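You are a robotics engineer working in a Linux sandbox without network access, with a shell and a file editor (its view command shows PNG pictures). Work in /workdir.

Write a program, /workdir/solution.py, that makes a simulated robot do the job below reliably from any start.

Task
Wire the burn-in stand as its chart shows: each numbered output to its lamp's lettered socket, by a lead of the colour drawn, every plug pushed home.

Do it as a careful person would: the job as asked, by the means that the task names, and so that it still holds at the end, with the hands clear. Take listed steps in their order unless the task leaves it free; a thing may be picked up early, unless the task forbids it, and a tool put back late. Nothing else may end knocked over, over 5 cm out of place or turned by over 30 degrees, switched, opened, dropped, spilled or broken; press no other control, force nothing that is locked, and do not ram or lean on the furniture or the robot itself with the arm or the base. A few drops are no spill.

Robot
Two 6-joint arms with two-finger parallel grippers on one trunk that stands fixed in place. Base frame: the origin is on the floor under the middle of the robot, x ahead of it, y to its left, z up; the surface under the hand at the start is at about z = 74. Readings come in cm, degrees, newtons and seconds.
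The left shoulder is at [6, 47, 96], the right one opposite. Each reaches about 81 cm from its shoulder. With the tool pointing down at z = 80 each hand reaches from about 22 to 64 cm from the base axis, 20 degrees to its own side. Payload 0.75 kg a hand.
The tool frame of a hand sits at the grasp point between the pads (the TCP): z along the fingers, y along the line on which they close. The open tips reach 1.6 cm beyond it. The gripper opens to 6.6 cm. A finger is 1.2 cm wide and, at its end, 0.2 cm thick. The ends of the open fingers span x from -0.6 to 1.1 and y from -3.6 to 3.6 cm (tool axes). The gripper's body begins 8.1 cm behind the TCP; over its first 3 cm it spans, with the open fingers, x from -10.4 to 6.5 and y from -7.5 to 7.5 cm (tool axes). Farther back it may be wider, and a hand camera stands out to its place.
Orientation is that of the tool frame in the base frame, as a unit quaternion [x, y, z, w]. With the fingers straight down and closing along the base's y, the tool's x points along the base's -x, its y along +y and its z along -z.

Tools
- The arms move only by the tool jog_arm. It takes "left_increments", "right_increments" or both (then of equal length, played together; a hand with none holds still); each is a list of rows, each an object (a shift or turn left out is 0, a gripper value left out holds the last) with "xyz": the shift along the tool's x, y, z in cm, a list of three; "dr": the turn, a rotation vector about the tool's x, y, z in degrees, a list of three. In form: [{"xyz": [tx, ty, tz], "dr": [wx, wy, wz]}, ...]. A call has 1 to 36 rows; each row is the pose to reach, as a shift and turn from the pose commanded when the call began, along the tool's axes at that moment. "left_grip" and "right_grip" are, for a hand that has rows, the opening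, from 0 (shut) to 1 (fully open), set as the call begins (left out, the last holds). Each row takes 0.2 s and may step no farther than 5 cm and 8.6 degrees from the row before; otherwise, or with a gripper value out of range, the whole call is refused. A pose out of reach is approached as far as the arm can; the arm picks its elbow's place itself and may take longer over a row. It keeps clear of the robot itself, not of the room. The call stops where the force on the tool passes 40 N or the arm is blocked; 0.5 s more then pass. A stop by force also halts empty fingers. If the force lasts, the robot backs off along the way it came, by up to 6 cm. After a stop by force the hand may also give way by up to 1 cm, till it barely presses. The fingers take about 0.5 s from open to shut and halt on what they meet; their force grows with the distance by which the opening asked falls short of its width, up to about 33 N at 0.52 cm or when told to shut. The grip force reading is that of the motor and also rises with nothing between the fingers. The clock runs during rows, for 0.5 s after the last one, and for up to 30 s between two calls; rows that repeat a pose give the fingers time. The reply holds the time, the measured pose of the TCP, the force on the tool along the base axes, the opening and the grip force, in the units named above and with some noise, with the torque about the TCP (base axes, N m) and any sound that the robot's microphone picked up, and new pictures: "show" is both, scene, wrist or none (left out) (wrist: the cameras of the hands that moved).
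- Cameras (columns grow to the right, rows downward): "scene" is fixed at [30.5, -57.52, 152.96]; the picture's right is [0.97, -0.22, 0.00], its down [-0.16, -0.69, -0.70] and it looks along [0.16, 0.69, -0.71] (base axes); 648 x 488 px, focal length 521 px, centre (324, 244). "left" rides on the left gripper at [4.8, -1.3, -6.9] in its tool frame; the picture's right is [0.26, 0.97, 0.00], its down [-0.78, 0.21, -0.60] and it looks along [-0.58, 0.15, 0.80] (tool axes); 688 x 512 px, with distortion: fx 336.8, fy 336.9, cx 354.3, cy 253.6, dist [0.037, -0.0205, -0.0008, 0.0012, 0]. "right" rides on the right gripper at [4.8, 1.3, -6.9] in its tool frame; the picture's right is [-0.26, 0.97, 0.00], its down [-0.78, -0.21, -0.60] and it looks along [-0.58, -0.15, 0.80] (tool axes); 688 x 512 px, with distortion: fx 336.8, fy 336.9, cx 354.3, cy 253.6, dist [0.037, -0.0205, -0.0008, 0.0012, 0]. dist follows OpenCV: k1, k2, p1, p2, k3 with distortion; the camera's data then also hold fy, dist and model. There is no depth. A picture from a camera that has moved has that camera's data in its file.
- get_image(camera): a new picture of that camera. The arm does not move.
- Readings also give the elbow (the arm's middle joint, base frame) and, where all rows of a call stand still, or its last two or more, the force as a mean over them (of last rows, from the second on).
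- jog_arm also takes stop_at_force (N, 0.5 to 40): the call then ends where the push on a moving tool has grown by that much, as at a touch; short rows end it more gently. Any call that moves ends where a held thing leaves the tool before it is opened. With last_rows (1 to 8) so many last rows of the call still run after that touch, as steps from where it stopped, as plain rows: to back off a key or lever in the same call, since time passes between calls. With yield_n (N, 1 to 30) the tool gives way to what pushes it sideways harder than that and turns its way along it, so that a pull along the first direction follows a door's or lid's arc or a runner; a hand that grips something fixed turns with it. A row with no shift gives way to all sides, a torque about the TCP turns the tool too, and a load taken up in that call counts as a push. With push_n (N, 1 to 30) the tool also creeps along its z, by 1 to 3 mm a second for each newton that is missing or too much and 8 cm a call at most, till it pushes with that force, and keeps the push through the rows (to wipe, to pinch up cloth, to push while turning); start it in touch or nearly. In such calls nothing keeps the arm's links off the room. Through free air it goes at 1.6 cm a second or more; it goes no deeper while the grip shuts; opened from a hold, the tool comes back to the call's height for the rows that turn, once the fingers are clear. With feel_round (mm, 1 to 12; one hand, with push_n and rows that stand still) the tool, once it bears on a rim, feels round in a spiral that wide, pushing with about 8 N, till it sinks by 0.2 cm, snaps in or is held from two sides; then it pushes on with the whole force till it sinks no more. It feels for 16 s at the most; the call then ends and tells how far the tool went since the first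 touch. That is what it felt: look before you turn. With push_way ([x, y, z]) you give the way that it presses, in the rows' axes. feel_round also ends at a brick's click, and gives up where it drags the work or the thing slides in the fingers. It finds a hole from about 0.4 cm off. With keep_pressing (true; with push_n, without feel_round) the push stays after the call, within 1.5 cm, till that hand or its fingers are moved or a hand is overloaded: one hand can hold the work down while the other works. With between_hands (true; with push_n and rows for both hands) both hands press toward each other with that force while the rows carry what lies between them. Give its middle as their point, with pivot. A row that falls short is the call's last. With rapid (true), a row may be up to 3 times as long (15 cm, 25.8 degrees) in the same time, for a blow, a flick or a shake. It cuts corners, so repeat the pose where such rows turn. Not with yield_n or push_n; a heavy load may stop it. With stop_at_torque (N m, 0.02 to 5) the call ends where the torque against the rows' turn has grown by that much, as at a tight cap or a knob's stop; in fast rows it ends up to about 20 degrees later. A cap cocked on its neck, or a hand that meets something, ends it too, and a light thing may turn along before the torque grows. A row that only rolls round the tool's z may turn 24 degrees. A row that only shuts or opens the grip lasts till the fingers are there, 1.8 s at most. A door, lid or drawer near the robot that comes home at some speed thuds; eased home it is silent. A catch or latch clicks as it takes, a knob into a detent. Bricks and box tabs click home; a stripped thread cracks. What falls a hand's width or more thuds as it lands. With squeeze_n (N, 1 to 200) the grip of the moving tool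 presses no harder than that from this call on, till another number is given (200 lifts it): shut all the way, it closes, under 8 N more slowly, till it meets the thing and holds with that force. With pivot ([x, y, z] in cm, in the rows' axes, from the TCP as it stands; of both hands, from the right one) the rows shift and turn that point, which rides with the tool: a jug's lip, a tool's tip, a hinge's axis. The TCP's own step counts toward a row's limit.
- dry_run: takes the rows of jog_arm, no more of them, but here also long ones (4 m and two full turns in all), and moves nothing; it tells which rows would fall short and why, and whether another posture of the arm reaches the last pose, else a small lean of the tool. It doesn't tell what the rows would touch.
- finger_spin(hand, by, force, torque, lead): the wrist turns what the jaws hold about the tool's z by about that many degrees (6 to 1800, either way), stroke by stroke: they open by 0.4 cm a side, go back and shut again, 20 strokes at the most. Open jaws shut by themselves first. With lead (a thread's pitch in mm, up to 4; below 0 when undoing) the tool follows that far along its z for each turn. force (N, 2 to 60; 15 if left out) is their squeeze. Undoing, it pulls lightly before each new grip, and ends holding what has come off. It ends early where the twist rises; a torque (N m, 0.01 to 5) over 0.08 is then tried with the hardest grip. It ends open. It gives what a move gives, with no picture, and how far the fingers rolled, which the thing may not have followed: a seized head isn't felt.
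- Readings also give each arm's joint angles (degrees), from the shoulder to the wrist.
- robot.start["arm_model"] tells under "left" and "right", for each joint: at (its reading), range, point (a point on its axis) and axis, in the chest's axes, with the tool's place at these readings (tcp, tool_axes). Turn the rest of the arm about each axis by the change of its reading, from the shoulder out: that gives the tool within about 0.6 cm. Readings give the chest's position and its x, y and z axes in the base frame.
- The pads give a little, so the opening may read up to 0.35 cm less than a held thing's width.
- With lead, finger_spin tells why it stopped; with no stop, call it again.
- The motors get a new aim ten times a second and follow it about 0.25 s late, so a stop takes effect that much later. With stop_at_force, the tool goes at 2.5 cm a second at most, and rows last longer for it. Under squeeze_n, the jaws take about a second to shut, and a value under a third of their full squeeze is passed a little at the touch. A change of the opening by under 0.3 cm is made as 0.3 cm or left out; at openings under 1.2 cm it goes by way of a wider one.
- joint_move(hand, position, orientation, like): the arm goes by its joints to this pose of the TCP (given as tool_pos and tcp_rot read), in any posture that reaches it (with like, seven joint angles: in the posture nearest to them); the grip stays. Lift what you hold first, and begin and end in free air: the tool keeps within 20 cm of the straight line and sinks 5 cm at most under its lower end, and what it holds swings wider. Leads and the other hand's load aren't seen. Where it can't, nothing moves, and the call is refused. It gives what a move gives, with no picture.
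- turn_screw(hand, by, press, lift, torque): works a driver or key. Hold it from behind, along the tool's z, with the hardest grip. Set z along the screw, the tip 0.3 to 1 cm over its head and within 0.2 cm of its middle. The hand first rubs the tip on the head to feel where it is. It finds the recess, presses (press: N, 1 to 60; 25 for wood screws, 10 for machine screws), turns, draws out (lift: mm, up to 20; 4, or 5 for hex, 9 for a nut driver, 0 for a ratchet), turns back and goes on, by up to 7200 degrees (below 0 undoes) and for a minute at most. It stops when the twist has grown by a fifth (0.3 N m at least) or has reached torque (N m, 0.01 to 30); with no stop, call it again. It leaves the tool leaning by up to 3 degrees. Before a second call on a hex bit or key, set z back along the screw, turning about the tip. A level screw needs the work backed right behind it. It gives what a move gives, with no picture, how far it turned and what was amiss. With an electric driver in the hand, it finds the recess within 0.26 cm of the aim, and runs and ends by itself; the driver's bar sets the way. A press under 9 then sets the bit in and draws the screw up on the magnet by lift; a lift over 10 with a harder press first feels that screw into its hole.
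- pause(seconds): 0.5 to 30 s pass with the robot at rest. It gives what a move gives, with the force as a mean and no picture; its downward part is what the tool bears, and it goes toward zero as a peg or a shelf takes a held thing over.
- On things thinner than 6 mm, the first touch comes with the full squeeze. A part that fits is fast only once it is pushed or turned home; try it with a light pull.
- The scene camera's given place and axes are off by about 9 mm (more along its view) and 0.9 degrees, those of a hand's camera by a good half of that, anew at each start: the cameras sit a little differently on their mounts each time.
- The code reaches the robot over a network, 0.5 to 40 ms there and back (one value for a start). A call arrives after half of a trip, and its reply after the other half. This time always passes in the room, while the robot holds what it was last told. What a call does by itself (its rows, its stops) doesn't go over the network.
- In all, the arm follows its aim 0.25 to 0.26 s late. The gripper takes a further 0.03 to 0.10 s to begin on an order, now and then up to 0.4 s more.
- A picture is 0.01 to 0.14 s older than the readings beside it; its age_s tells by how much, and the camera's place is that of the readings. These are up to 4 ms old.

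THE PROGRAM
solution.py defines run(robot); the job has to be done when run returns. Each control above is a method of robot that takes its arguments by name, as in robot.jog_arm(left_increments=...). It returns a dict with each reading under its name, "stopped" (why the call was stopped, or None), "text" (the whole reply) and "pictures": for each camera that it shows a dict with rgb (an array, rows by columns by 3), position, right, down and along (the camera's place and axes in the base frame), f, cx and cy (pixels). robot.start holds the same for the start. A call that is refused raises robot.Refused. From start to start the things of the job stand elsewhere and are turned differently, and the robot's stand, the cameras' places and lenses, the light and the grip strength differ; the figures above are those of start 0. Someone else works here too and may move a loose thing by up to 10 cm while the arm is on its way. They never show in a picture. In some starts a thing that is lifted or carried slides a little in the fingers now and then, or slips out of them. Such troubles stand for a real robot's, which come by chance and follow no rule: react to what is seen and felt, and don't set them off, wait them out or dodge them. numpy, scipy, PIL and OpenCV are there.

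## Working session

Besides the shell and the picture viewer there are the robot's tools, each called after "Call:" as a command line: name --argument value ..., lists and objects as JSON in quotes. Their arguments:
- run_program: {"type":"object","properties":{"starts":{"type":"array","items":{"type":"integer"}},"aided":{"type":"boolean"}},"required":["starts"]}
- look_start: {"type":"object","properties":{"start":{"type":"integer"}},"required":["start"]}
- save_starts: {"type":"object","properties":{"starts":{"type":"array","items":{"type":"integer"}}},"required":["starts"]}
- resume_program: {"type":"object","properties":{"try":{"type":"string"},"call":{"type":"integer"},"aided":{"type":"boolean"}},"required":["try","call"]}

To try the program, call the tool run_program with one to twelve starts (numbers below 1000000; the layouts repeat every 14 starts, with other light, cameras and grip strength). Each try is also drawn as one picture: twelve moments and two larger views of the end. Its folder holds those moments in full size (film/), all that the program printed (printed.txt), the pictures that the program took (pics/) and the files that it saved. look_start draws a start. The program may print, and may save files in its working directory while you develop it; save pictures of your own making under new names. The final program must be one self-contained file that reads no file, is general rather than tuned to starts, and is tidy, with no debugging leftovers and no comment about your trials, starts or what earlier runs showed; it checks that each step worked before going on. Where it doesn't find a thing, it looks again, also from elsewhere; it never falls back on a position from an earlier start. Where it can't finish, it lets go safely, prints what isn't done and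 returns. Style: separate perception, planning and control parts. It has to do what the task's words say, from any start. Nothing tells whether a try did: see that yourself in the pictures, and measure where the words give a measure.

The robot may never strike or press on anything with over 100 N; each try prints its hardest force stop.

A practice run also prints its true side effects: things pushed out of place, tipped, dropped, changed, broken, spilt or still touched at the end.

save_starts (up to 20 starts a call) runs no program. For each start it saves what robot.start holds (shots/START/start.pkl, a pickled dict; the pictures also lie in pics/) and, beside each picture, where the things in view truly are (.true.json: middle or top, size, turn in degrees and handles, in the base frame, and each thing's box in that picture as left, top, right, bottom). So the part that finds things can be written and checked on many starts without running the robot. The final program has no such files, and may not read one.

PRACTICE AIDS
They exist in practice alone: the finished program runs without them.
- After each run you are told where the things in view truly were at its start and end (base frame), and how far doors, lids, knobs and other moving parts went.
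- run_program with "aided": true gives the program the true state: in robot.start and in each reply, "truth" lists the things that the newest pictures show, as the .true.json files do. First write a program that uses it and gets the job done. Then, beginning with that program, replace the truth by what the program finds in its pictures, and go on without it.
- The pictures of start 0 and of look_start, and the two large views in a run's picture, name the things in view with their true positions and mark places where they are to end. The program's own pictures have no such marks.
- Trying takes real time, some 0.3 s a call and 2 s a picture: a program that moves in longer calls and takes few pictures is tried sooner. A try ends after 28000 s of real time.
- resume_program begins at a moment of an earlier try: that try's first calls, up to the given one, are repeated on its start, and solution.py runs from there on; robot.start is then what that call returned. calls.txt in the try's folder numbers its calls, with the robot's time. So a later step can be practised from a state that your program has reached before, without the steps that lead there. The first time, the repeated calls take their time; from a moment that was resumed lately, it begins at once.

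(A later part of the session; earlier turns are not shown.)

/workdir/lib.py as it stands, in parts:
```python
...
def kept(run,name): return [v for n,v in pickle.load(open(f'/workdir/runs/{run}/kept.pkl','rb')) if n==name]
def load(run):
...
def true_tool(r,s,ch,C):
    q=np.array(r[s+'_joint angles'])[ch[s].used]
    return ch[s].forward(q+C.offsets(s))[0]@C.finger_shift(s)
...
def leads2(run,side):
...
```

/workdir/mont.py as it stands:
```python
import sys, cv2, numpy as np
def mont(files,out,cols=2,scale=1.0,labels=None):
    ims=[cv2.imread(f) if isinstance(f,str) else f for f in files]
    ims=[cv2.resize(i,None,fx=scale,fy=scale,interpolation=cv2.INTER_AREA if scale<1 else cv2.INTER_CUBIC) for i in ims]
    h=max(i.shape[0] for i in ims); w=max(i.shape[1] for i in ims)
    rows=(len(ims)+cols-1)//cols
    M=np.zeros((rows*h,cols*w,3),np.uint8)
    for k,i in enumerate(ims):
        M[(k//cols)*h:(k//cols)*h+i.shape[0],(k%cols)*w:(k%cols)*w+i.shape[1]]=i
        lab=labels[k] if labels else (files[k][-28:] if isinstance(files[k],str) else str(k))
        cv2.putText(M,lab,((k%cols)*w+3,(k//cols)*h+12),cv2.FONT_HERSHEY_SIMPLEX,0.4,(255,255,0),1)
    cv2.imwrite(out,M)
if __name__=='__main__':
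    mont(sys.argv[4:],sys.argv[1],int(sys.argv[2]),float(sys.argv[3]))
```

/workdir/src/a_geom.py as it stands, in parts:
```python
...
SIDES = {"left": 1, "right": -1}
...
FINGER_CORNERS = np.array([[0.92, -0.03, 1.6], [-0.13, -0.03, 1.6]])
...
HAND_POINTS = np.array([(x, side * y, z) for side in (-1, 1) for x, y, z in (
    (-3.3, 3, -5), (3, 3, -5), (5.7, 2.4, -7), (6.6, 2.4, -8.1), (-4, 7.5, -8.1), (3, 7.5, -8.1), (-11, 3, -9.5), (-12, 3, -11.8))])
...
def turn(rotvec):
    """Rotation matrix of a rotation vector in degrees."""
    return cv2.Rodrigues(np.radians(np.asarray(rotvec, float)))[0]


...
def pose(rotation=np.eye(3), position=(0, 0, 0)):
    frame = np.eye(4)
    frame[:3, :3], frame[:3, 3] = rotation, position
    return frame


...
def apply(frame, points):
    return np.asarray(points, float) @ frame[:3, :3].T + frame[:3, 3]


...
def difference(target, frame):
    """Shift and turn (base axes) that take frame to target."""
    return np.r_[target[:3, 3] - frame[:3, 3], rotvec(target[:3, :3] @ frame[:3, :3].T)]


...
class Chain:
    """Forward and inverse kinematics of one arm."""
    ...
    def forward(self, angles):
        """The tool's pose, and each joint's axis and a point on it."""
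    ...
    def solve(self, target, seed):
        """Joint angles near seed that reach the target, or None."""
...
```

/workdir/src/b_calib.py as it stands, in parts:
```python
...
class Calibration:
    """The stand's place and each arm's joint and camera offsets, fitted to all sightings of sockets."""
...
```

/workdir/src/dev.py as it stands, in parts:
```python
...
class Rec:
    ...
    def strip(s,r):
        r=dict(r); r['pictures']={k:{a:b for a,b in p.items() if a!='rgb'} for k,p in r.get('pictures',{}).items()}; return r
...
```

```bash
cd /workdir && cat > short.py <<'EOF'
import sys,re
def short(run,lo=0,hi=10**9,quiet=False):
    L=open(f'/workdir/runs/{run}/notes.txt').read().split('\n'); last=None; out=[]; call=0
    for l in L:
        l=re.sub(r'\s+',' ',l.replace('array','').replace('np.float64','')).strip()
        if l.startswith('survey'):
            call=int(l.split()[1]); last=re.sub(r' t [\d.]+$','',l).replace('survey','S').replace(' seated','').replace(' loose','').replace(' []','')
        elif l.startswith('MOVE'):
            m=re.match(r'MOVE \((\d), (\d), \d\) (\w) \[ ?([-\d.]+) ([-\d.]+) ([-\d.]+) ?\] (-?\d+) -> (.*) (left|right) hold \[ ?([-\d.]+) ([-\d.]+) ([-\d.]+) ?\] roll (\S+) grip (\w+) cost (\S+) .*call (\d+)',l)
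            g=m.groups(); dest=g[7]
            if 'T' in dest:
                n=[float(x) for x in re.findall(r'-?\d+\.?\d*',dest)]; dest=('TOW %.0f,%.0f>'%(n[0],n[1]) if 'Tow' in dest else 'REL ')+'%.0f,%.0f h%.0f'%(n[3],n[4],n[6])
            call=int(g[15])
            if lo<=call<=hi: out.append(f'{g[15]} L{g[0]}{g[1]} {g[2]}({float(g[3]):.0f},{float(g[4]):.0f},{float(g[5])-74.6:.1f}) h{g[6]} {dest} {g[8][0]} {"F" if abs(float(g[11]))>90 else ""}l{-float(g[10]):.0f} r{float(g[12]):.0f} g{g[13]} c{g[14]}'+('' if quiet or not last else ' | '+last.split(' ',2)[2]))
            last=None
        elif re.match(r'(SETBACK|STOPPED|REACH|HEARD|MISW|calibrated|STUCK|NOTE)',l) and lo<=call<=hi: out.append('   '+l[:130])
    if last: out.append(last)
    return out
if __name__=='__main__':
    a=[x for x in sys.argv[1:] if x!='-q']
    print('\n'.join(short(a[0],*map(int,a[1:]),quiet='-q' in sys.argv)))
EOF
for s in 3 7; do echo == $s; python3 short.py 011_start$s; done
```

```text
== 3
   calibrated [8, 5, 4, 5, 6, 6, 5, 5, 4, 9, 3, 0, 4, 5, 8, 5, 6, 3] [0, 1, 2, 3, 4, 5, 6, 7] [50.23 6.46 76.95 0.41] 0.5390066634051
38 L10 y(36,27,0.2) h-27 (0, 1) l l16 r0 g2 c1.8 | 14 0 of 0 r42 r37 y32 y27 r22 r18c y14c y9 r5 r1 y-6 y-11 y-16 y-21 r-27c r-31
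74 L10 y(40,34,0.1) h34 (1, 0) l l28 r0 g0 c0.0 | 14 1 of 1 r42 r37 y34 r22 r18c y14c y9 r5 r1 y-6 y-11 y-16 y-21 r-27c r-31
125 L54 r(36,1,0.0) h9 (0, 5) r l28 r0 g0 c0.0 | 27 2 of 2 r42 r38 r22 r18c y14c y9 r5 r1 y-6 y-11 y-16 y-21 r-27c r-31
165 L54 r(36,3,0.0) h102 (1, 4) r l35 r12 g0 c1.1 | 14 3 of 3 r42 r37 r22 r18c y14c y9 r3 y-6T y-11T y-16 y-21 r-27c r-31
   STOPPED 182 stopped in row 6 (right hand): the arm was blocked; the commanded pose is now the measured one
   HEARD 183 pop
   SETBACK the arm was stopped on its way 187
203 L54 r(44,2,0.4) h44 (1, 4) r l35 r12 g0 c1.1 | 14 3 of 3 r42 r37 r22 r18c y14c y9 r2 y-6T y-11 y-16 y-21 r-27c r-31
   STOPPED 225 stopped in row 4 (right hand): the arm was blocked; the commanded pose is now the measured one
   HEARD 226 pop
   SETBACK the arm was stopped on its way 230
246 L54 r(44,3,0.4) h46 (1, 4) r l35 r12 g0 c1.1 | 14 3 of 3 r42 r37 r22 r18c y14c y9 r3 y-6T y-11 y-16 y-21 r-27c r-31
   STOPPED 263 stopped in row 6 (right hand): the arm was blocked; the commanded pose is now the measured one
   HEARD 264 pop
   SETBACK the arm was stopped on its way 268
284 L54 r(44,3,0.4) h45 (1, 4) r l35 r12 g0 c1.1 | 14 3 of 3 r42 r37 r22 r18c y14c y9 r3 y-6T y-11 y-16 y-21 r-27c r-31
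   STOPPED 301 stopped in row 6 (right hand): the arm was blocked; the commanded pose is now the measured one
   HEARD 302 pop
   SETBACK the arm was stopped on its way 306
322 L54 r(44,2,0.4) h40 (1, 4) r l35 r12 g0 c1.1 | 14 3 of 3 r42 r37 r22 r18c y14c y9 r2 y-6T y-11 y-16 y-21 r-27c r-31
   STOPPED 339 stopped in row 6 (right hand): the arm was blocked; the commanded pose is now the measured one
   HEARD 340 pop
   SETBACK the arm was stopped on its way 344
360 L76 y(39,-21,0.2) h-18 (0, 7) r l28 r0 g0 c0.0 | 14 3 of 3 r42 r37 r22 r18c y14c y9 r3 y-6T y-11 y-16 y-21 r-27c r-31
396 L76 y(41,-17,0.1) h42 (1, 6) r l16 r0 g2 c1.2 | 14 4 of 4 r42 r37 r22 r18c y14c y9 r3 y-6T y-11 y-17 r-27T r-31T
433 L54 r(44,3,0.4) h44 (1, 4) r l35 r12 g0 c1.1 | 14 5 of 5 r42 r37 r22 r18c y14c y9 r3 y-6T y-11 r-27 r-31
   STOPPED 454 stopped in row 6 (right hand): the arm was blocked; the commanded pose is now the measured one
   HEARD 455 pop
   SETBACK the arm was stopped on its way 459
475 L67 r(44,-27,0.1) h-44 TOW 30,-21>20,-21 h100 r l8 r0 gcord c5.0 | 14 5 of 5 r42 r37 r22 r18c y14c y9 r3 y-6T y-11 r-27 r-31
   REACH 483 ["right hand out of reach, approached as far as the arm can: row 8 (row 8: the arm would meet the robot's body; short by
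   SETBACK the arm was stopped on its way 486
502 L67 r(36,-22,-0.0) h-17 (0, 6) r l28 r0 g0 c0.0 | 14 5 of 5 r42 r37 r22 r18c y14c y9 r3 y-6T y-11 r-22 r-27
538 L67 r(36,-27,-0.0) h-65 (1, 7) r l28 r0 g0 c0.0 | 14 6 of 6 r42 r37 r22 r18c y14c y9 r3 y-6T y-11 r-27
575 L21 y(42,14,0.0) h-4 (1, 1) l l28 r0 g0 c0.0 | 14 7 of 7 r42 r37 r22 r18c y14c y9 r3 y-6T y-11
610 L21 y(42,8,0.1) h-74 (0, 2) l l28 r0 g0 c0.0 | 14 8 of 8 r42 r37 r22T r19 y8c r3 y-6T y-11
646 L02 r(35,38,0.1) h-16 REL 42,17 h0 l l-0 r0 g0 c4.1 | 14 9 of 9 r42 r38 r27 r24T r3 y-6T y-11
687 L02 r(42,18,0.0) h-23 (1, 2) l l28 r0 g0 c0.5 | 27 9 of 9 r39 r27T r24Tc r22?inf r18 r3 y-6T y-11
722 L43 y(39,-6,0.0) h1 TOW 32,-6>25,-6 h-6 l l8 r0 gcord c5.0 | 14 10 of 10 r39T r27 r24T r3 y-6T y-11
762 L02 r(38,39,0.2) h102 (0, 0) l l22 r0 g0 c16.4 | 27 10 of 10 r39T r27T r24T r3 y-6 y-11
798 L43 y(35,-6,0.4) h3 TOW 30,-6>26,-6 h-3 l l8 r0 gcord c5.0 | 14 11 of 11 r27T r24T r3 y-5 y-11
   STOPPED 805 stopped in row 4 (left hand): the held thing left the tool; the commanded pose is now the measured one
   SETBACK the arm was stopped on its way 808
838 L54 r(43,3,0.3) h44 (1, 4) r l35 r12 g0 c1.1 | 27 11 of 11 r27T r24T r3 y-6 y-11
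   SETBACK something holds the plug off its socket 854
883 L35 r(40,24,0.1) h12 TOW 26,27>20,31 h-151 l l8 r0 gcord c5.0 | 27 11 of 11 r27T r24T r2 y-6 y-11
   REACH 892 ["left hand out of reach, approached as far as the arm can: row 6 (row 6: the arm would meet the robot's body; short by 
   SETBACK the arm was stopped on its way 895
911 L35 r(34,24,0.2) h-8 REL 42,-2 h0 l l28 r0 g0 c3.0 | 14 11 of 11 r27 r24 r2 y-6 y-11
939 L35 r(36,20,0.2) h71 (0, 3) l l28 r0 g0 c0.0 | 14 11 of 11 r20 r2c r-2 y-6 y-11
989 L35 r(43,-2,0.1) h-30 (1, 5) r l22 r0 g0 c0.4 | 27 12 of 12 r2T r-2 y-6 y-11
   SETBACK something holds the plug off its socket 1014
1043 L35 r(42,-9,0.2) h-31 (1, 5) r l28 r0 g3 c0.7 | 27 12 of 12 r2T y-6 r-9 y-11
1087 L43 y(35,-6,0.5) h5 TOW 22,-5>22,8 h-38 l l8 r0 gcord c5.0 | 14 13 of 13 r2T y-6 y-11
   REACH 1090 ["left hand out of reach, approached as far as the arm can: row 1 (row 1: the arm would meet the robot's body; short by
   SETBACK the arm was stopped on its way 1093
1109 L43 y(35,-6,0.4) h4 TOW 30,-6>26,-6 h-4 l l8 r0 gcord c5.0 | 14 13 of 13 r2T y-6 y-11
1149 L54 r(43,2,0.1) h38 TOW 40,-5>30,-5 h77 r l8 r0 gcord c5.0 | 27 13 of 13 r2T y-5?140 y-11?140
1189 L54 r(31,-3,0.5) h88 (1, 4) r l35 r12 g0 c1.1 | 27 13 of 13 r-3 y-5 y-11
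   STOPPED 1209 stopped in row 6 (right hand): the arm was blocked; the commanded pose is now the measured one
   HEARD 1210 pop
   SETBACK the arm was stopped on its way 1214
1244 L43 y(28,-5,0.1) h63 REL 42,13 h0 l l-0 r0 g0 c4.5 | 27 13 of 13 y-5 r-5 y-11
1271 L43 y(34,-3,0.0) h-81 (0, 4) l l28 r0 g0 c0.0 | 14 13 of 13 y13 y-3 r-5
1326 L43 y(42,13,0.1) h62 (1, 3) l l28 r0 g0 c0.0 | 27 14 of 14 y13 r-5
1361 L54 r(43,-5,0.2) h12 (1, 4) r l35 r12 g5 c3.2 | 14 15 of 15 r-5
   STOPPED 1377 stopped in row 6 (right hand): the arm was blocked; the commanded pose is now the measured one
   SETBACK the arm was stopped on its way 1382
1398 L54 r(43,-6,0.2) h-2 TOW 39,-6>35,-6 h26 r l8 r0 gcord c5.0 | 14 15 of 15 r-6
1424 L54 r(40,-5,0.0) h22 (1, 4) r l35 r12 g0 c1.4 | 14 15 of 15 r-5
   STOPPED 1449 stopped in row 6 (right hand): the arm was blocked; the commanded pose is now the measured one
   HEARD 1450 pop
   SETBACK the arm was stopped on its way 1454
1470 L54 r(43,-6,0.1) h5 (1, 4) r l35 r12 g5 c3.0 | 14 15 of 15 r-6
   STOPPED 1491 stopped in row 6 (right hand): the arm was blocked; the commanded pose is now the measured one
   HEARD 1492 pop
   SETBACK the arm was stopped on its way 1496
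1512 L54 r(44,-6,0.1) h3 TOW 37,-9>33,-9 h64 r l8 r0 gcord c5.0 | 14 15 of 15 r-6
1552 L54 r(38,-6,0.0) h51 REL 36,2 h0 r l16 r0 g0 c3.5 | 27 15 of 15 r-6?72 [((0, 5), 72)]
S 1592 27 15 of 15 r1?21 [((0, 5), 21)]
== 7
   calibrated [9, 7, 4, 3, 6, 8, 6, 5, 9, 9, 3, 0, 3, 5, 8, 5, 6, 3] [0, 1, 2, 3, 4, 5, 6, 7] [50.9 5.77 77.1 -0.31] 0.69239540598502
38 L76 y(38,-22,0.2) h19 (0, 7) r l28 r0 g0 c0.2 | 14 0 of 0 r44 r40 y32 y28 r20 r16 y15c y10 r6 r1 y-6 y-10 y-18 y-22 r-29 r-33
74 L76 y(38,-18,0.2) h61 (1, 6) r l28 r0 g0 c0.1 | 14 1 of 1 r44 r40 y32 y28 r20 r16 y15c y10 r6 r1 y-6 y-10 y-18 r-29T r-33
119 L67 r(44,-29,0.2) h1 (0, 6) r l28 r0 g0 c0.0 | 14 2 of 2 r44 r40 y32 y28 r20 r16 y15c y10 r6 r1 y-6 y-10 r-29 r-33
155 L67 r(45,-33,0.2) h-42 (1, 7) r l28 r0 g0 c0.0 | 14 3 of 3 r44 r40 y32 y28 r20 r16 y15c y10 r6 r1 y-6 y-10 r-33
191 L10 y(41,28,0.2) h-18 (0, 1) l l28 r0 g0 c1.1 | 14 4 of 4 r44 r40 y32 y28 r20 r16 y15c y10 r6 r1 y-6 y-10
227 L10 y(44,32,0.3) h17 (1, 0) l l28 r0 g0 c0.0 | 14 5 of 5 r44 r40 y32 r20T r16 y15c y10 r6 r1 y-6 y-10
   SETBACK the plug would not go in 284
299 L10 y(43,35,0.3) h18 (1, 0) l l28 r0 g0 c0.0 | 14 5 of 5 r44 r40 y35 r20 r16 y15c y10 r6 r1 y-6 y-10
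348 L54 r(41,1,0.2) h-8 (0, 5) r l28 r0 g0 c0.0 | 14 6 of 6 r44 r40 r20 r16 y15c y10 r6 r1 y-6 y-10
388 L54 r(42,5,0.2) h47 (1, 4) r l35 r12 g0 c1.2 | 14 7 of 7 r44 r40 r20 r16 y15c y10 r5 y-6T y-10T
   STOPPED 413 stopped in row 6 (right hand): the arm was blocked; the commanded pose is now the measured one
   HEARD 414 pop
   SETBACK the arm was stopped on its way 418
434 L54 r(44,2,0.3) h34 (1, 4) r l35 r12 g0 c1.2 | 14 7 of 7 r44 r40 r20 r16 y15c y10 r2 y-6T y-10T
478 L21 y(44,15,0.3) h-22 (1, 1) l l28 r0 g0 c0.0 | 14 8 of 8 r44 r40 r20 r16 y15c y10 y-6T y-10
525 L21 y(42,10,0.3) h-65 (0, 2) l l28 r0 g0 c0.0 | 14 9 of 9 r44 r40 r21T r19 y10 y-6T y-10
576 L02 r(41,40,0.3) h-14 TOW 28,43>20,43 h-44 l Fl0 r0 gcord c5.0 | 27 10 of 10 r44 r40 r23?inf y-6T y-10
   REACH 583 ["left hand out of reach, approached as far as the arm can: row 4 (row 4: the arm would meet the robot's body; short by 
   SETBACK the arm was stopped on its way 586
616 L43 y(44,-6,0.3) h-22 TOW 37,-3>27,-3 h-21 l l8 r0 gcord c5.0 | 27 10 of 10 r45 r40 r23?inf y-6T y-10
655 L43 y(35,-4,0.3) h-20 (1, 3) l l28 r0 g0 c0.0 | 27 10 of 10 r45 r40 r23?inf y-4 y-9
721 L43 y(40,-8,0.4) h-102 TOW 42,-0>36,11 h-97 l l8 r0 gcord c5.0 | 27 11 of 11 r45 r40 r23?inf y-8T
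   STOPPED 728 stopped in row 5 (left hand): the force on the tool changed by as much as was asked; the commanded pose now lies on th
   SETBACK the arm was stopped on its way 731
761 L43 y(40,-5,0.5) h-97 TOW 42,6>42,19 h-84 l l8 r0 gcord c5.0 | 27 11 of 11 r45 r40 r23?inf y-5T
800 L43 y(41,8,0.4) h-89 TOW 41,13>37,13 h-94 l l8 r0 gcord c5.0 | 27 11 of 11 r45 r40 r23?inf y8T
839 L43 y(37,8,0.4) h-117 TOW 41,16>38,18 h-117 l l8 r0 gcord c5.0 | 27 11 of 11 r45 r40 r23?inf y8T
   STOPPED 846 stopped in row 1 (left hand): the held thing left the tool; the commanded pose is now the measured one
   SETBACK the arm was stopped on its way 849
879 L43 y(37,8,0.3) h-118 TOW 41,15>37,17 h-119 l l8 r0 gcord c5.0 | 27 11 of 11 r45 r40 r23?inf y9T
   STOPPED 885 stopped in row 6 (left hand): the held thing left the tool; the commanded pose is now the measured one
   SETBACK the arm was stopped on its way 888
918 L43 y(37,8,0.3) h-117 TOW 39,13>32,13 h-118 l l8 r0 gcord c5.0 | 27 11 of 11 r45 r40 r23?inf y8T
957 L43 y(31,10,0.3) h-143 (0, 4) l l28 r0 g0 c0.0 | 27 11 of 11 r45 r40 r23?inf y10
1016 L02 r(39,40,0.3) h-8 REL 43,17 h0 l l-0 r0 g3 c6.7 | 27 12 of 12 r45 r40 r23?inf
1056 L02 r(43,17,0.2) h-22 (1, 2) l l28 r0 g0 c0.3 | 27 12 of 12 r39 r23?inf r17
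1105 L35 r(43,23,1.5) h-45 TOW 29,31>21,36 h76 l l8 r0 gcord c5.0 | 27 13 of 13 r39T r26T?12 r23T?12
   REACH 1112 ["left hand out of reach, approached as far as the arm can: row 8 (row 8: the arm would meet the robot's body; short by
   SETBACK the arm was stopped on its way 1115
1131 L02 r(39,38,0.4) h98 TOW 40,27>40,14 h81 l l8 r0 gcord c5.0 | 14 13 of 13 r38T r29 r26
1157 L02 r(39,26,0.4) h94 TOW 40,21>33,21 h97 l l8 r0 gcord c5.0 | 14 13 of 13 r29 r26 r26T
   STOPPED 1164 stopped in row 2 (left hand): the held thing left the tool; the commanded pose is now the measured one
   SETBACK the arm was stopped on its way 1167
1183 L02 r(39,26,0.4) h94 TOW 40,17>37,11 h104 l l8 r0 gcord c5.0 | 14 13 of 13 r29 r26 r26T
1209 L02 r(37,19,0.3) h115 TOW 39,14>35,14 h116 l l8 r0 gcord c5.0 | 14 13 of 13 r29 r26 r19T
   STOPPED 1216 stopped in row 4 (left hand): the held thing left the tool; the commanded pose is now the measured one
   SETBACK the arm was stopped on its way 1219
1235 L02 r(37,19,0.3) h116 TOW 39,15>35,15 h116 l l8 r0 gcord c5.0 | 14 13 of 13 r29 r26 r19T
1261 L02 r(33,19,0.3) h127 TOW 36,15>30,19 h130 l Fl0 r0 gcord c5.0 | 14 13 of 13 r29 r26 r19T
1287 L02 r(28,23,0.2) h144 REL 43,35 h0 l Fl-0 r0 g0 c4.5 | 14 13 of 13 r29 r26 r23
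1315 L02 r(43,35,0.5) h45 (0, 0) l l22 r0 g0 c0.4 | 14 13 of 13 r35 r29 r26
1355 L35 r(34,26,0.2) h-27 REL 40,-8 h-30 l l28 r0 g0 c4.0 | 14 14 of 14 r29 r26
1383 L35 r(36,17,0.3) h72 (0, 3) l l28 r0 g0 c0.0 | 14 14 of 14 r17 r-7
1420 L35 r(40,-7,0.4) h-65 (1, 5) r l22 r0 g0 c0.8 | 14 15 of 15 r-7
   SETBACK something is in the way of the fingers 1426
1441 L35 r(40,-7,0.4) h-71 (1, 5) r l16 r0 g2 c2.9 | 14 15 of 15 r-7
   SETBACK something is in the way of the fingers 1448
1463 L35 r(41,-7,0.4) h-68 (1, 5) r l16 r0 g5 c4.4 | 14 15 of 15 r-7
   SETBACK something is in the way of the fingers 1470
1485 L35 r(41,-7,0.4) h-68 TOW 39,-1>32,-1 h-59 l l8 r0 gcord c5.0 | 14 15 of 15 r-7
   STOPPED 1491 stopped in row 3 (left hand): the held thing left the tool; the commanded pose is now the measured one
   SETBACK the arm was stopped on its way 1494
1510 L35 r(41,-6,0.4) h-65 TOW 36,3>32,5 h-47 l l8 r0 gcord c5.0 | 14 15 of 15 r-6
S 1536 14 15 of 15 r-0
```

```bash
cd /workdir && for s in 0 1 5 6; do echo == $s; python3 short.py 011_start$s -q | grep -v -E '^[0-9]+ L.*\([01], [0-7]\) . l28 r0 g0 c0\.' ; done
```

```text
== 0
   calibrated [9, 7, 5, 4, 5, 8, 6, 5, 8, 8, 3, 0, 4, 5, 7, 4, 5, 5] [0, 1, 2, 3, 4, 5, 6, 7] [51.24 5.93 76.93 -0.43] 0.477995100884
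146 L54 r(43,4,0.0) h42 (1, 4) r l28 r22 g0 c1.1
   STOPPED 163 stopped in row 6 (right hand): the arm was blocked; the commanded pose is now the measured one
   HEARD 164 pop
   SETBACK the arm was stopped on its way 168
184 L54 r(44,2,-0.0) h29 (1, 4) r l28 r22 g0 c1.1
   STOPPED 201 stopped in row 6 (right hand): the arm was blocked; the commanded pose is now the measured one
   SETBACK the arm was stopped on its way 206
222 L54 r(45,3,0.0) h33 (1, 4) r l28 r22 g0 c1.1
   STOPPED 239 stopped in row 6 (right hand): the arm was blocked; the commanded pose is now the measured one
   HEARD 240 pop
   SETBACK the arm was stopped on its way 244
260 L54 r(45,3,-0.0) h29 (1, 4) r l28 r22 g0 c1.1
   STOPPED 277 stopped in row 6 (right hand): the arm was blocked; the commanded pose is now the measured one
   HEARD 278 pop
   SETBACK the arm was stopped on its way 282
298 L54 r(44,2,0.0) h27 (1, 4) r l28 r22 g0 c1.1
382 L21 y(47,12,0.1) h-82 (0, 2) l l22 r0 g0 c0.4
427 L02 r(39,40,0.0) h30 (1, 2) l l28 r0 g0 c1.0
577 L76 y(40,-15,0.1) h51 (1, 6) r l16 r0 g2 c1.2
614 L02 r(39,39,0.3) h109 (0, 0) l l22 r0 g0 c16.4
650 L43 y(44,-6,0.0) h28 TOW 32,-11>25,-11 h33 r l8 r0 gcord c5.0
675 L43 y(38,-7,-0.1) h15 REL 43,8 h30 r l38 r0 g0 c3.4
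   STOPPED 726 stopped in row 6 (left hand): the arm was blocked; the commanded pose is now the measured one
   HEARD 727 pop
   SETBACK the arm was stopped on its way 731
747 L43 y(43,8,0.1) h-2 (1, 3) l l28 r0 g3 c0.6
784 L43 y(44,6,0.1) h-75 TOW 43,10>39,10 h-89 l l8 r0 gcord c5.0
   STOPPED 791 stopped in row 2 (left hand): the held thing left the tool; the commanded pose is now the measured one
   SETBACK the arm was stopped on its way 794
810 L43 y(44,6,0.1) h-80 TOW 44,14>37,14 h-97 l l8 r0 gcord c5.0
   STOPPED 817 stopped in row 2 (left hand): the held thing left the tool; the commanded pose is now the measured one
   SETBACK the arm was stopped on its way 820
877 L35 r(40,17,-0.1) h1 REL 40,-8 h-30 l l28 r0 g0 c3.0
940 L35 r(40,-7,0.1) h-57 (1, 5) r l22 r0 g0 c0.4
   SETBACK something holds the plug off its socket 964
S 1020 14 16 of 16
== 1
   calibrated [8, 5, 4, 5, 6, 6, 6, 4, 5, 6, 3, 0, 5, 4, 7, 3, 6, 3] [0, 1, 2, 3, 4, 5, 6, 7] [50.4 5.94 77.13 -0.33] 2.3732046593281
38 L54 r(45,2,0.2) h-12 (0, 5) l l35 r-22 g0 c1.5
73 L54 r(46,6,0.2) h40 (1, 4) r l35 r12 g0 c1.0
   SETBACK the fingers did not close on the plug alone 170
185 L10 y(40,28,0.5) h-98 (0, 1) l l28 r0 g2 c1.4
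   SETBACK the fingers did not close on the plug alone 196
211 L10 y(40,28,0.5) h-98 (0, 1) l l28 r0 g3 c2.6
374 L76 y(42,-18,0.2) h33 (1, 6) r l22 r0 g0 c1.2
411 L43 y(36,-5,0.2) h10 REL 42,10 h30 r l38 r0 g0 c3.4
514 L02 r(45,40,0.2) h-24 TOW 33,45>23,45 h-29 l Fl0 r0 gcord c5.0
   REACH 523 ["left hand out of reach, approached as far as the arm can: row 7 (row 7: the arm would meet the robot's body; short by 
   SETBACK the arm was stopped on its way 526
542 L67 r(44,-28,0.2) h36 TOW 32,-36>28,-36 h80 r l8 r0 gcord c5.0
567 L35 r(39,19,0.3) h-38 TOW 32,27>22,27 h-10 l l8 r0 gcord c5.0
   REACH 574 ["left hand out of reach, approached as far as the arm can: row 7 (row 7: the arm would meet the robot's body; short by 
   SETBACK the arm was stopped on its way 577
593 L67 r(44,-28,0.2) h36 TOW 40,-30>36,-30 h33 r l8 r0 gcord c5.0
618 L67 r(40,-28,0.2) h34 (0, 6) r l16 r0 g2 c1.5
691 L35 r(34,21,0.2) h-24 REL 42,-10 h-30 l l38 r0 g0 c3.4
754 L35 r(43,-9,0.2) h-70 (1, 5) r l22 r0 g3 c2.7
790 L02 r(39,41,0.2) h-13 TOW 25,46>21,46 h-64 l Fl0 r0 gcord c5.0
   REACH 797 ["left hand out of reach, approached as far as the arm can: row 2 (row 2: the arm would meet the robot's body; short by 
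   SETBACK the arm was stopped on its way 800
816 L02 r(38,41,0.2) h-11 REL 42,17 h0 l l-0 r0 g3 c6.2
884 L02 r(39,38,0.4) h100 (0, 0) l l22 r0 g0 c16.4
S 921 14 16 of 16
== 5
   calibrated [8, 6, 5, 5, 6, 8, 5, 6, 5, 8, 3, 0, 5, 5, 6, 4, 7, 4] [0, 1, 2, 3, 4, 5, 6, 7] [50.62 6.03 76.78 -0.34] 0.404870263636
38 L10 y(38,28,-0.0) h-21 (0, 1) l l28 r0 g0 c1.0
148 L02 r(33,36,0.1) h128 (0, 0) l l22 r0 g0 c0.4
249 L21 y(39,10,0.2) h-83 (0, 2) l l28 r0 g2 c0.7
   SETBACK something is in the way of the fingers 405
   SETBACK something holds the plug off its socket 509
587 L35 r(35,16,-0.0) h-6 REL 43,-7 h-30 l l28 r0 g0 c3.0
627 L54 r(43,-7,-0.1) h-41 TOW 34,-0>24,-0 h149 r l8 r0 gcord c5.0
717 L54 r(36,13,0.0) h82 (1, 4) l l35 r0 g0 c0.8
767 L67 r(51,-34,-0.1) h-9 (0, 6) r l28 r0 g2 c1.4
   SETBACK something is in the way of the fingers 774
803 L35 r(45,10,-0.0) h-13 TOW 31,4>21,4 h84 l l8 r0 gcord c5.0
   STOPPED 811 stopped in row 7 (left hand): the force on the tool changed by as much as was asked (hand on the robot's body); the co
   SETBACK the arm was stopped on its way 814
844 L35 r(40,9,-0.1) h-25 TOW 25,5>22,-1 h77 l l8 r0 gcord c5.0
937 L35 r(38,4,0.0) h-109 REL 43,-10 h-30 l l38 r0 g3 c5.0
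963 L35 r(43,-11,0.0) h-67 (1, 5) r l22 r0 g0 c1.1
   SETBACK the plug can't be pushed home as it is held 976
1054 L67 r(51,-34,-0.1) h-9 (0, 6) r l28 r0 g3 c2.6
   SETBACK something is in the way of the fingers 1062
1091 L67 r(51,-34,-0.1) h-9 TOW 45,-33>41,-33 h-15 r l8 r0 gcord c5.0
   STOPPED 1097 stopped in row 2 (right hand): the held thing left the tool; the commanded pose is now the measured one
   SETBACK the arm was stopped on its way 1100
1130 L67 r(51,-34,-0.1) h-7 TOW 41,-32>37,-32 h-10 r l8 r0 gcord c5.0
S 1268 27 16 of 16 r-8?inf [((0, 1), 25), ((1, 0), 25)]
== 6
   calibrated [6, 0, 0, 5, 4, 7, 4, 4, 3, 10, 7, 5, 7, 7, 9, 6, 6, 5] [0, 1, 2, 3, 4, 5, 6, 7] [50.24 -8.7 76.84 0.11] 0.556560007894
38 L10 y(36,12,-0.2) h-12 (0, 1) l l28 r0 g3 c0.6
145 L02 r(41,26,0.1) h98 TOW 42,22>36,10 h102 l l8 r0 gcord c5.0
   STOPPED 153 stopped in row 12 (left hand): the force on the tool changed by as much as was asked; the commanded pose now lies on t
   SETBACK the arm was stopped on its way 156
172 L02 r(39,18,0.1) h102 TOW 40,12>37,6 h95 l l8 r0 gcord c5.0
198 L02 r(37,13,-0.0) h104 (0, 0) l l22 r0 g0 c0.4
271 L21 y(43,-4,-0.1) h-91 (0, 2) l l22 r0 g0 c0.4
321 L54 r(44,-15,-0.1) h41 (0, 5) r l22 r0 g0 c0.8
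371 L54 r(41,-11,-0.1) h39 (1, 4) r l22 r0 g0 c0.8
   SETBACK something holds the plug off its socket 395
451 L43 y(41,-22,0.2) h-77 TOW 30,-13>20,-13 h59 r l8 r0 gcord c5.0
   STOPPED 459 stopped in row 8 (right hand): the force on the tool changed by as much as was asked (hand on the robot's body); the c
   REACH 459 ["right hand out of reach, approached as far as the arm can: row 7 (row 7: the arm would meet the robot's body; short by
   SETBACK the arm was stopped on its way 462
573 L76 y(44,-37,0.0) h14 TOW 29,-35>22,-35 h100 r Fl0 r0 gcord c5.0
   REACH 581 ["right hand out of reach, approached as far as the arm can: row 6 (row 6: the arm would meet the robot's body; short by
   SETBACK the arm was stopped on its way 584
614 L76 y(41,-38,-0.1) h-1 (0, 7) r l22 r0 g9 c2.8
650 L76 y(40,-33,-0.0) h49 TOW 36,-38>29,-38 h55 r Fl0 r0 gcord c5.0
731 L35 r(36,3,-0.2) h-35 TOW 25,15>21,15 h-163 l l8 r0 gcord c5.0
   REACH 739 ["left hand out of reach, approached as far as the arm can: row 4 (row 4: the arm would meet the robot's body; short by 
   SETBACK the arm was stopped on its way 742
758 L43 y(40,-16,-0.1) h-19 TOW 35,-14>28,-14 h-17 r l8 r0 gcord c5.0
   STOPPED 764 stopped in row 2 (right hand): the held thing left the tool; the commanded pose is now the measured one
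   SETBACK the arm was stopped on its way 767
783 L35 r(32,5,-0.1) h-23 REL 42,-25 h0 r l-0 r0 g0 c4.6
897 L43 y(40,-16,0.0) h-19 TOW 34,-14>30,-14 h-15 r l8 r0 gcord c5.0
   STOPPED 903 stopped in row 4 (right hand): the held thing left the tool; the commanded pose is now the measured one
   SETBACK the arm was stopped on its way 906
922 L43 y(40,-16,-0.0) h-18 TOW 31,-13>24,-13 h-17 r l8 r0 gcord c5.0
   SETBACK the plug can't be pushed home as it is held 1012
S 1077 14 16 of 16
```

```bash
cd /workdir && grep -n -B9 -A3 'STOPPED 182' runs/011_start3/notes.txt | cut -c1-200; grep -B7 -A2 'STOPPED 726' runs/011_start0/notes.txt | cut -c1-200; python3 - <<'EOF'
import pickle,numpy as np
np.set_printoptions(precision=2,suppress=True,linewidth=200)
log=pickle.load(open('/workdir/runs/011_start3/log.pkl','rb'))
for i in (181,182):
    n,kw,r=log[i]; print(i,kw['right_increments'][-1]); print(r['text'][:1200]); print()
EOF
```

```text
76- down 0 [ 0.04 -0.04 -0.24  0.04 -0.02 -0.18] [-0.2  0.2  0.7]
77- shut 1.21
78- held [ 0.15 -0.13 -0.13  0.58  0.27  0.25] 0.89 2.1 1.19 tips [-0.46 -0.01  0.4   0.6 ] gap 0.9
79- held [ 0.05 -0.   -0.01  0.6  -0.36  0.28] 0.9 2.2 1.19 tips [-0.51  0.    0.35  0.6 ] gap 0.95
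80- near [-1.42 -0.04 -0.13] [-0.39 -0.7  -1.2   0.2   0.21 -0.97] [ 0.   -0.01  0.05]
81- push 2 [-0.57 -0.21  0.04] [-5.33 -5.43 -0.12]  call 178
82- push 7 [-0.32 -0.08 -0.1 ] [-11.1   -5.39  -0.22]  call 179
83- push 13 [-0.14 -0.07 -0.09] [-13.33  -3.14  -0.89]  call 180
84- push 19 [-0.03 -0.07 -0.12] [-14.32   0.67  -1.22]  call 181
85:   STOPPED 182 stopped in row 6 (right hand): the arm was blocked; the commanded pose is now the measured one
86- failed: the arm was stopped on its way
87-   HEARD 183 pop
88-SETBACK the arm was stopped on its way 187
 near [-1.05  0.12 -0.16] [ 0.4  -1.82  0.74 -1.57 -0.63  0.91] [ 0.    0.02 -0.06]
 held [ 0.04  0.05 -0.05 -1.08  0.19  0.26] 0.88 2.5 1.18 tips [-0.27 -0.54  0.65 -0.03] gap 0.66
 near [-1.13  0.07 -0.08] [ 0.26 -1.77  0.74 -1.39 -0.73  0.89] [ 0.    0.02 -0.06]
 push 2 [-0.7  -0.08 -0.09] [-6.58  5.47  1.15]  call 722
 push 7 [-0.48 -0.15 -0.09] [-10.41   5.9    1.69]  call 723
 push 13 [-0.34 -0.16 -0.09] [-13.46   3.24  -0.08]  call 724
 push 19 [-0.19 -0.22 -0.09] [-18.48   2.76  -0.17]  call 725
   STOPPED 726 stopped in row 6 (left hand): the arm was blocked; the commanded pose is now the measured one
 failed: the arm was stopped on its way
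   HEARD 727 pop
181 {'xyz': [-1.8061460594820034, -1.471639990055973, 0.49392074363318983], 'dr': [0.9156747733180106, -1.025874386930547, 1.1913075478342814]}
time: 475.9
left_tool_pos: [27.46, 37.41, 104.22]
left_tcp_rot: [-0.012, 0.999, -0.035, -0.001]
left_wrist_force: [0.2, 0.3, 0.6]
left_mean force: [0.23, -0.13, 0.15]
left_wrist_torque: [-0.03, -0.02, -0.02]
left_width: 6.56
left_grip_force: 0.0
left_joint angles: [20.9, -24.4, 0.0, 117.5, 3.8, 85.5, 21.9]
left_elbow: [-0.51, 49.5, 125.8]
right_tool_pos: [54.6, 1.08, 84.34]
right_tcp_rot: [0.034, 0.954, 0.092, 0.285]
right_wrist_force: [-14.8, 1.2, -1.1]
right_mean force: [-14.32, 0.67, -1.22]
right_wrist_torque: [-0.01, 0.37, 0.04]
right_width: 1.19
right_grip_force: 24.9
right_joint angles: [50.1, 60.5, 0.0, 38.8, -23.6, 53.2, 63.7]
right_elbow: [24.59, -24.69, 105.63]
right joints allow a turn about the tool's z of: [110.0, -240.0]
chest position: [-0.03, -0.02, 96.0]
chest axes: [[1.0, 0.0, 0.0003], [0.0, 1.0, 0.0], [-0.0003, 0.0, 1.0]]

182 {'xyz': [-1.7398918499295633, -1.48399880833162, 0.4660925023919624], 'dr': [0.9342585001931081, -1.022775643749838, 1.1811939196346533]}
time: 477.9
left_tool_pos: [27.46, 37.41, 104.22]
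left_tcp_rot: [-0.012, 0.999, -0.035, -0.001]
left_wrist_force: [0.4, -0.1, 0.0]
left_mean force: [0.36, -0.16, -0.34]
left_wrist_torque: [0.05, 0.01, 0.02]
left_width: 6.56
left_grip_force: 0.1
left_joint angles: [20.9, -24.4, 0.0, 117.5, 3.8, 85.5, 21.9]
left_elbow: [-0.51, 49.5, 125.8]
right_tool_pos: [54.99, 1.07, 84.36]
right_tcp_rot: [0.036, 0.952, 0.095, 0.287]
right_wrist_force: [-2.1, -3.1, -2.2]
right_mean force: [-13.25, 5.71, -5.28]
right_wrist_torque: [0.07, -0.06, 0.0]
right_width: 1.19
right_grip_force: 24.7
right_joint angles: [49.8, 60.8, 0.0, 38.3, -23.5, 52.9, 63.7]
right_elbow: [24.81, -24.81, 105.39]
right joints allow a turn about the tool's z of: [110.0, -240.0]
chest position: [0.01, -0.02, 96.0]
chest axes: [[1.0, 0.0, -0.0001], [0.0, 1.0, 0.0], [0.0001, 0.0, 1.0]]
heard: snap
stops so far: 1
stopped in row 6 (right hand): the arm was blocked; the commanded pose is now the measured one
```

```bash
cd /workdir && cat > an15.py <<'EOF'
exec(open('lib.py').read())
import re
from collections import Counter
cnt=Counter()
for run in sorted(glob.glob('runs/011_*')):
    run=run.split('/')[1]
    if run.endswith('4'): continue
    log=pickle.load(open(f'runs/{run}/log.pkl','rb'))
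    L=open(f'runs/{run}/notes.txt').read().split('\n')
    for i,l in enumerate(L):
        if l.startswith(' push') and 'snap' in l and 'on' not in l[:9]: cnt[int(l.split()[1])]+=1
    for side in SIDES:
        ch=Chain(log[0][2]['arm_model'][side],pose(np.eye(3),[0,0,96]))
        D={i:(difference(ch.forward(q)[0],ch.forward(qr)[0]),r) for i,qr,q,tau,r in leads2(run,side)}
        big=[(round(float(np.linalg.norm(d[:3])),2),round(float(np.linalg.norm(d[3:])),1),i) for i,(d,r) in D.items()]
        print(run,side,'largest unstopped',sorted(big)[-2:], sorted(big,key=lambda b:b[1])[-1:])
        for i,(d,r) in D.items():
            if r['stopped'] and 'blocked' in r['stopped']:
                p=D[i-1][0]; row=log[i][1][side+'_increments'][-1]
                print('   blocked',i,r.get('heard'),'prev dev %.2f %.1f'%(np.linalg.norm(p[:3]),np.linalg.norm(p[3:])),'step %.2f %.1f'%(np.linalg.norm(row['xyz']),np.linalg.norm(row['dr'])),[l.split()[1] for l in L if l.startswith(' push') and l.endswith('call %d'%(i-1))])
print(cnt)
EOF
python3 an15.py
```

```text
011_start0 left largest unstopped [(7.41, 6.6, 764), (7.52, 6.6, 765)] [(7.52, 6.6, 765)]
   blocked 726 snap prev dev 7.31 6.6 step 2.14 1.7 ['19']
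011_start0 right largest unstopped [(8.33, 6.8, 200), (8.38, 7.6, 1001)] [(8.38, 7.6, 1001)]
   blocked 163 snap prev dev 8.23 6.8 step 2.37 1.8 ['19']
   blocked 201 None prev dev 8.33 6.8 step 2.49 1.8 ['19']
   blocked 239 snap prev dev 8.31 6.9 step 2.39 1.8 ['19']
   blocked 277 snap prev dev 8.23 6.8 step 2.46 1.8 ['19']
011_start1 left largest unstopped [(8.72, 7.0, 53), (8.97, 7.0, 54)] [(8.97, 7.0, 54)]
011_start1 right largest unstopped [(8.45, 7.4, 770), (8.58, 7.4, 771)] [(8.58, 7.4, 771)]
011_start2 left largest unstopped [(6.97, 5.9, 1007), (7.17, 6.1, 1008)] [(7.17, 6.1, 1008)]
011_start2 right largest unstopped [(6.71, 5.9, 917), (6.84, 5.8, 918)] [(6.63, 6.2, 694)]
011_start3 left largest unstopped [(8.94, 7.6, 1292), (9.16, 7.6, 1293)] [(9.16, 7.6, 1293)]
011_start3 right largest unstopped [(8.98, 7.5, 1068), (10.15, 8.3, 224)] [(10.15, 8.3, 224)]
   blocked 182 snap prev dev 8.13 6.7 step 2.33 1.8 ['19']
   blocked 225 None prev dev 10.15 8.3 step 0.15 0.0 ['25']
   blocked 263 snap prev dev 8.21 6.8 step 2.33 1.8 ['19']
   blocked 301 snap prev dev 8.16 6.6 step 2.34 1.8 ['19']
   blocked 339 snap prev dev 8.14 6.6 step 2.34 1.8 ['19']
   blocked 454 snap prev dev 8.30 6.8 step 2.50 1.8 ['19']
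   blocked 1209 snap prev dev 8.94 7.0 step 2.35 1.8 ['19']
   blocked 1377 None prev dev 8.18 6.7 step 2.31 1.8 ['19']
   blocked 1449 snap prev dev 8.43 6.8 step 2.39 1.9 ['19']
   blocked 1491 snap prev dev 8.20 6.8 step 2.34 1.8 ['19']
011_start5 left largest unstopped [(7.54, 6.7, 452), (7.64, 6.4, 734)] [(7.54, 6.7, 452)]
011_start5 right largest unstopped [(6.56, 6.1, 1020), (6.66, 6.2, 1021)] [(6.66, 6.2, 1021)]
011_start6 left largest unstopped [(6.81, 5.8, 125), (6.91, 6.0, 126)] [(6.91, 6.0, 126)]
011_start6 right largest unstopped [(7.01, 5.9, 965), (7.03, 6.5, 432)] [(4.84, 7.1, 532)]
011_start7 left largest unstopped [(9.21, 7.7, 982), (9.33, 7.6, 983)] [(9.16, 8.2, 672)]
011_start7 right largest unstopped [(8.27, 6.6, 459), (8.38, 6.9, 412)] [(8.38, 6.9, 412)]
   blocked 413 snap prev dev 8.38 6.9 step 2.35 1.9 ['19']
Counter({19: 58, 25: 48, 31: 3})
```

```bash
cd /workdir; cat > an15.py <<'EOF'
exec(open('lib.py').read())
rows=[]
for run in sorted(glob.glob('runs/011_*')):
    run=run.split('/')[1]
    if run.endswith('4'): continue
    log=pickle.load(open(f'runs/{run}/log.pkl','rb'))
    for side in SIDES:
        ch=Chain(log[0][2]['arm_model'][side],pose(np.eye(3),[0,0,96]))
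        D={i:(qr,q,r) for i,qr,q,tau,r in leads2(run,side)}
        for i,(qr,q,r) in D.items():
            bl=bool(r['stopped'] and 'blocked' in r['stopped'])
            if bl:
                row=log[i][1][side+'_increments'][-1]
                q=ch.solve(ch.forward(D[i-1][1])[0]@pose(turn(row['dr']),row['xyz']),D[i-1][1])
            d=difference(ch.forward(q)[0],ch.forward(qr)[0])
            if np.linalg.norm(d[:3])>8.6 or bl: rows.append((np.linalg.norm(d[:3]),np.linalg.norm(d[3:]),bl,run[-1],i,q-qr,r.get('heard'),r['time']-log[i-1][2]['time']))
for r in sorted(rows,key=lambda r:r[0]): print('%.2f %.1f'%r[:2],*r[2:7],'%.1f'%r[7])
EOF
python3 an15.py
```

```text
8.72 7.0 False 1 53 [-6.54 -1.36 -1.05 -2.25 -0.62  0.41] snap 1.8
8.81 7.7 False 7 687 [-6.88 -1.75 -1.84 -3.18 -0.27  0.28] snap 1.7
8.86 7.5 False 3 1067 [-6.62 -1.64 -2.37 -2.8  -0.41 -0.34] snap 1.8
8.92 7.7 False 7 688 [-6.98 -1.57 -2.22 -3.06 -0.16  0.04] None 1.3
8.94 7.6 False 3 1292 [-7.03 -1.51 -1.62 -2.94 -0.25  0.21] snap 1.8
8.94 7.0 False 3 1208 [-6.51 -1.08 -2.8  -1.78  0.33 -0.86] None 1.8
8.97 7.0 False 1 54 [-6.78 -0.88 -2.07 -1.83 -0.22 -0.23] None 1.3
8.98 7.5 False 3 1068 [-6.76 -1.41 -2.83 -2.64 -0.3  -0.61] None 1.3
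9.05 8.2 True 0 726 [-6.73 -2.77  0.54 -4.19 -1.44  1.4 ] snap 1.9
9.16 7.6 False 3 1293 [-7.25 -1.16 -2.31 -2.84 -0.17 -0.14] None 1.3
9.16 8.2 False 7 672 [-7.19 -1.67 -2.03 -3.17 -0.64  0.45] None 1.7
9.21 7.7 False 7 982 [-7.14 -1.71 -1.24 -3.22 -0.17  0.23] snap 1.8
9.33 7.6 False 7 983 [-7.27 -1.47 -1.73 -3.1  -0.03 -0.09] None 1.3
10.13 8.1 True 3 182 [-7.49 -1.46 -1.41 -2.74 -0.19 -0.03] snap 2.0
10.15 8.1 True 3 339 [-7.54 -1.3  -1.66 -2.58 -0.1  -0.12] snap 2.1
10.15 8.3 False 3 224 [-7.54 -1.46 -1.38 -2.65 -0.21  0.15] snap 1.7
10.18 8.4 True 3 1491 [-7.61 -1.77 -0.59 -2.77 -0.85  0.38] snap 1.8
10.20 8.3 True 3 1377 [-7.66 -1.48 -1.24 -2.72 -0.45  0.3 ] None 1.7
10.21 8.2 True 3 301 [-7.6  -1.68 -0.92 -2.75 -0.74  0.13] snap 2.0
10.23 8.2 True 0 163 [-7.62 -1.39 -1.93 -2.02 -0.44 -0.1 ] snap 1.7
10.25 8.4 True 3 263 [-7.63 -1.74 -0.75 -2.85 -0.82  0.54] snap 1.8
10.28 8.4 True 0 277 [-7.67 -1.67 -1.42 -2.12 -0.62  0.24] snap 1.7
10.30 8.1 True 3 225 [-7.7  -1.42 -1.32 -2.67 -0.73 -0.28] None 1.3
10.39 8.4 True 7 413 [-7.69 -1.63 -1.01 -2.79 -0.61 -0.01] snap 1.7
10.39 8.6 True 0 239 [-7.71 -1.53 -1.67 -2.39 -0.67  0.32] snap 1.6
10.46 8.4 True 3 454 [-7.83 -1.64 -0.92 -2.57 -0.74  0.01] snap 1.7
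10.48 8.2 True 3 1449 [-7.8  -1.89 -0.45 -2.83 -1.29 -0.12] snap 1.8
10.73 8.7 True 0 201 [-8.09 -1.04 -2.36 -2.09 -0.78 -0.09] None 1.6
10.91 8.6 True 3 1209 [-7.98 -1.72 -2.   -2.63  0.3  -0.48] snap 1.7
```

```bash
cd /workdir && cat > an16.py <<'EOF'
exec(open('lib.py').read())
import re
for run in sorted(glob.glob('runs/011_*')):
    run=run.split('/')[1]
    if run.endswith('4'): continue
    log=pickle.load(open(f'runs/{run}/log.pkl','rb')); C=Calibration(); C.place,C.errors=kept(run,'cal')[0]
    ch={s:Chain(log[0][2]['arm_model'][s],pose(np.eye(3),[0,0,96])) for s in SIDES}
    L=open(f'runs/{run}/notes.txt').read().split('\n')
    print(run,'table',round(C.table,2))
    for i,l in enumerate(L):
        if l.startswith('MOVE') and 'Tow' in l:
            call=int(l.split()[-1]); side='left' if ' left ' in l else 'right'
            z=float(re.findall(r'-?\d+\.\d*',l.split('Tow')[1])[2])
            j=next((j for j in range(call,call+12) if log[j][1].get(side+'_grip',1)<0.1),None)
            if j is None: continue
            T=true_tool(log[j][2],side,ch[side],C); tips=apply(T,FINGER_CORNERS)[:,2]-74
            r=log[j+1][2]; T2=true_tool(r,side,ch[side],C); H=apply(T2,HAND_POINTS); k=H[:,0].argmin()
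            res='LEFT' if 'left the tool' in (r['stopped'] or '') else 'BODY' if "robot's body" in r['text'] else 'FORCE' if r['stopped'] else 'ok'
            print('  ',call,side[0],'z%.1f'%(z-C.table-.65),'tips %.2f'%tips.min(),'Fz %.1f'%log[j-1][2][side+'_wrist_force'][2],'w %.2f g %.0f'%(log[j][2][side+'_width'],log[j][2][side+'_grip_force']),'then w %.2f'%r[side+'_width'],res,*( [T2[:3,3].round(),H[k].round(),HAND_POINTS[k],np.round(r[side+'_joint angles'])[1:4:2]] if res=='BODY' or H[k,0]<17 else []))
EOF
python3 an16.py
```

```text
011_start0 table 73.93Traceback (most recent call last):
  File "/workdir/an16.py", line 16, in <module>
    T=true_tool(log[j][2],side,ch[side],C); tips=apply(T,FINGER_CORNERS)[:,2]-74
  File "<string>", line 36, in true_tool
TypeError: 'Chain' object is not subscriptable
```

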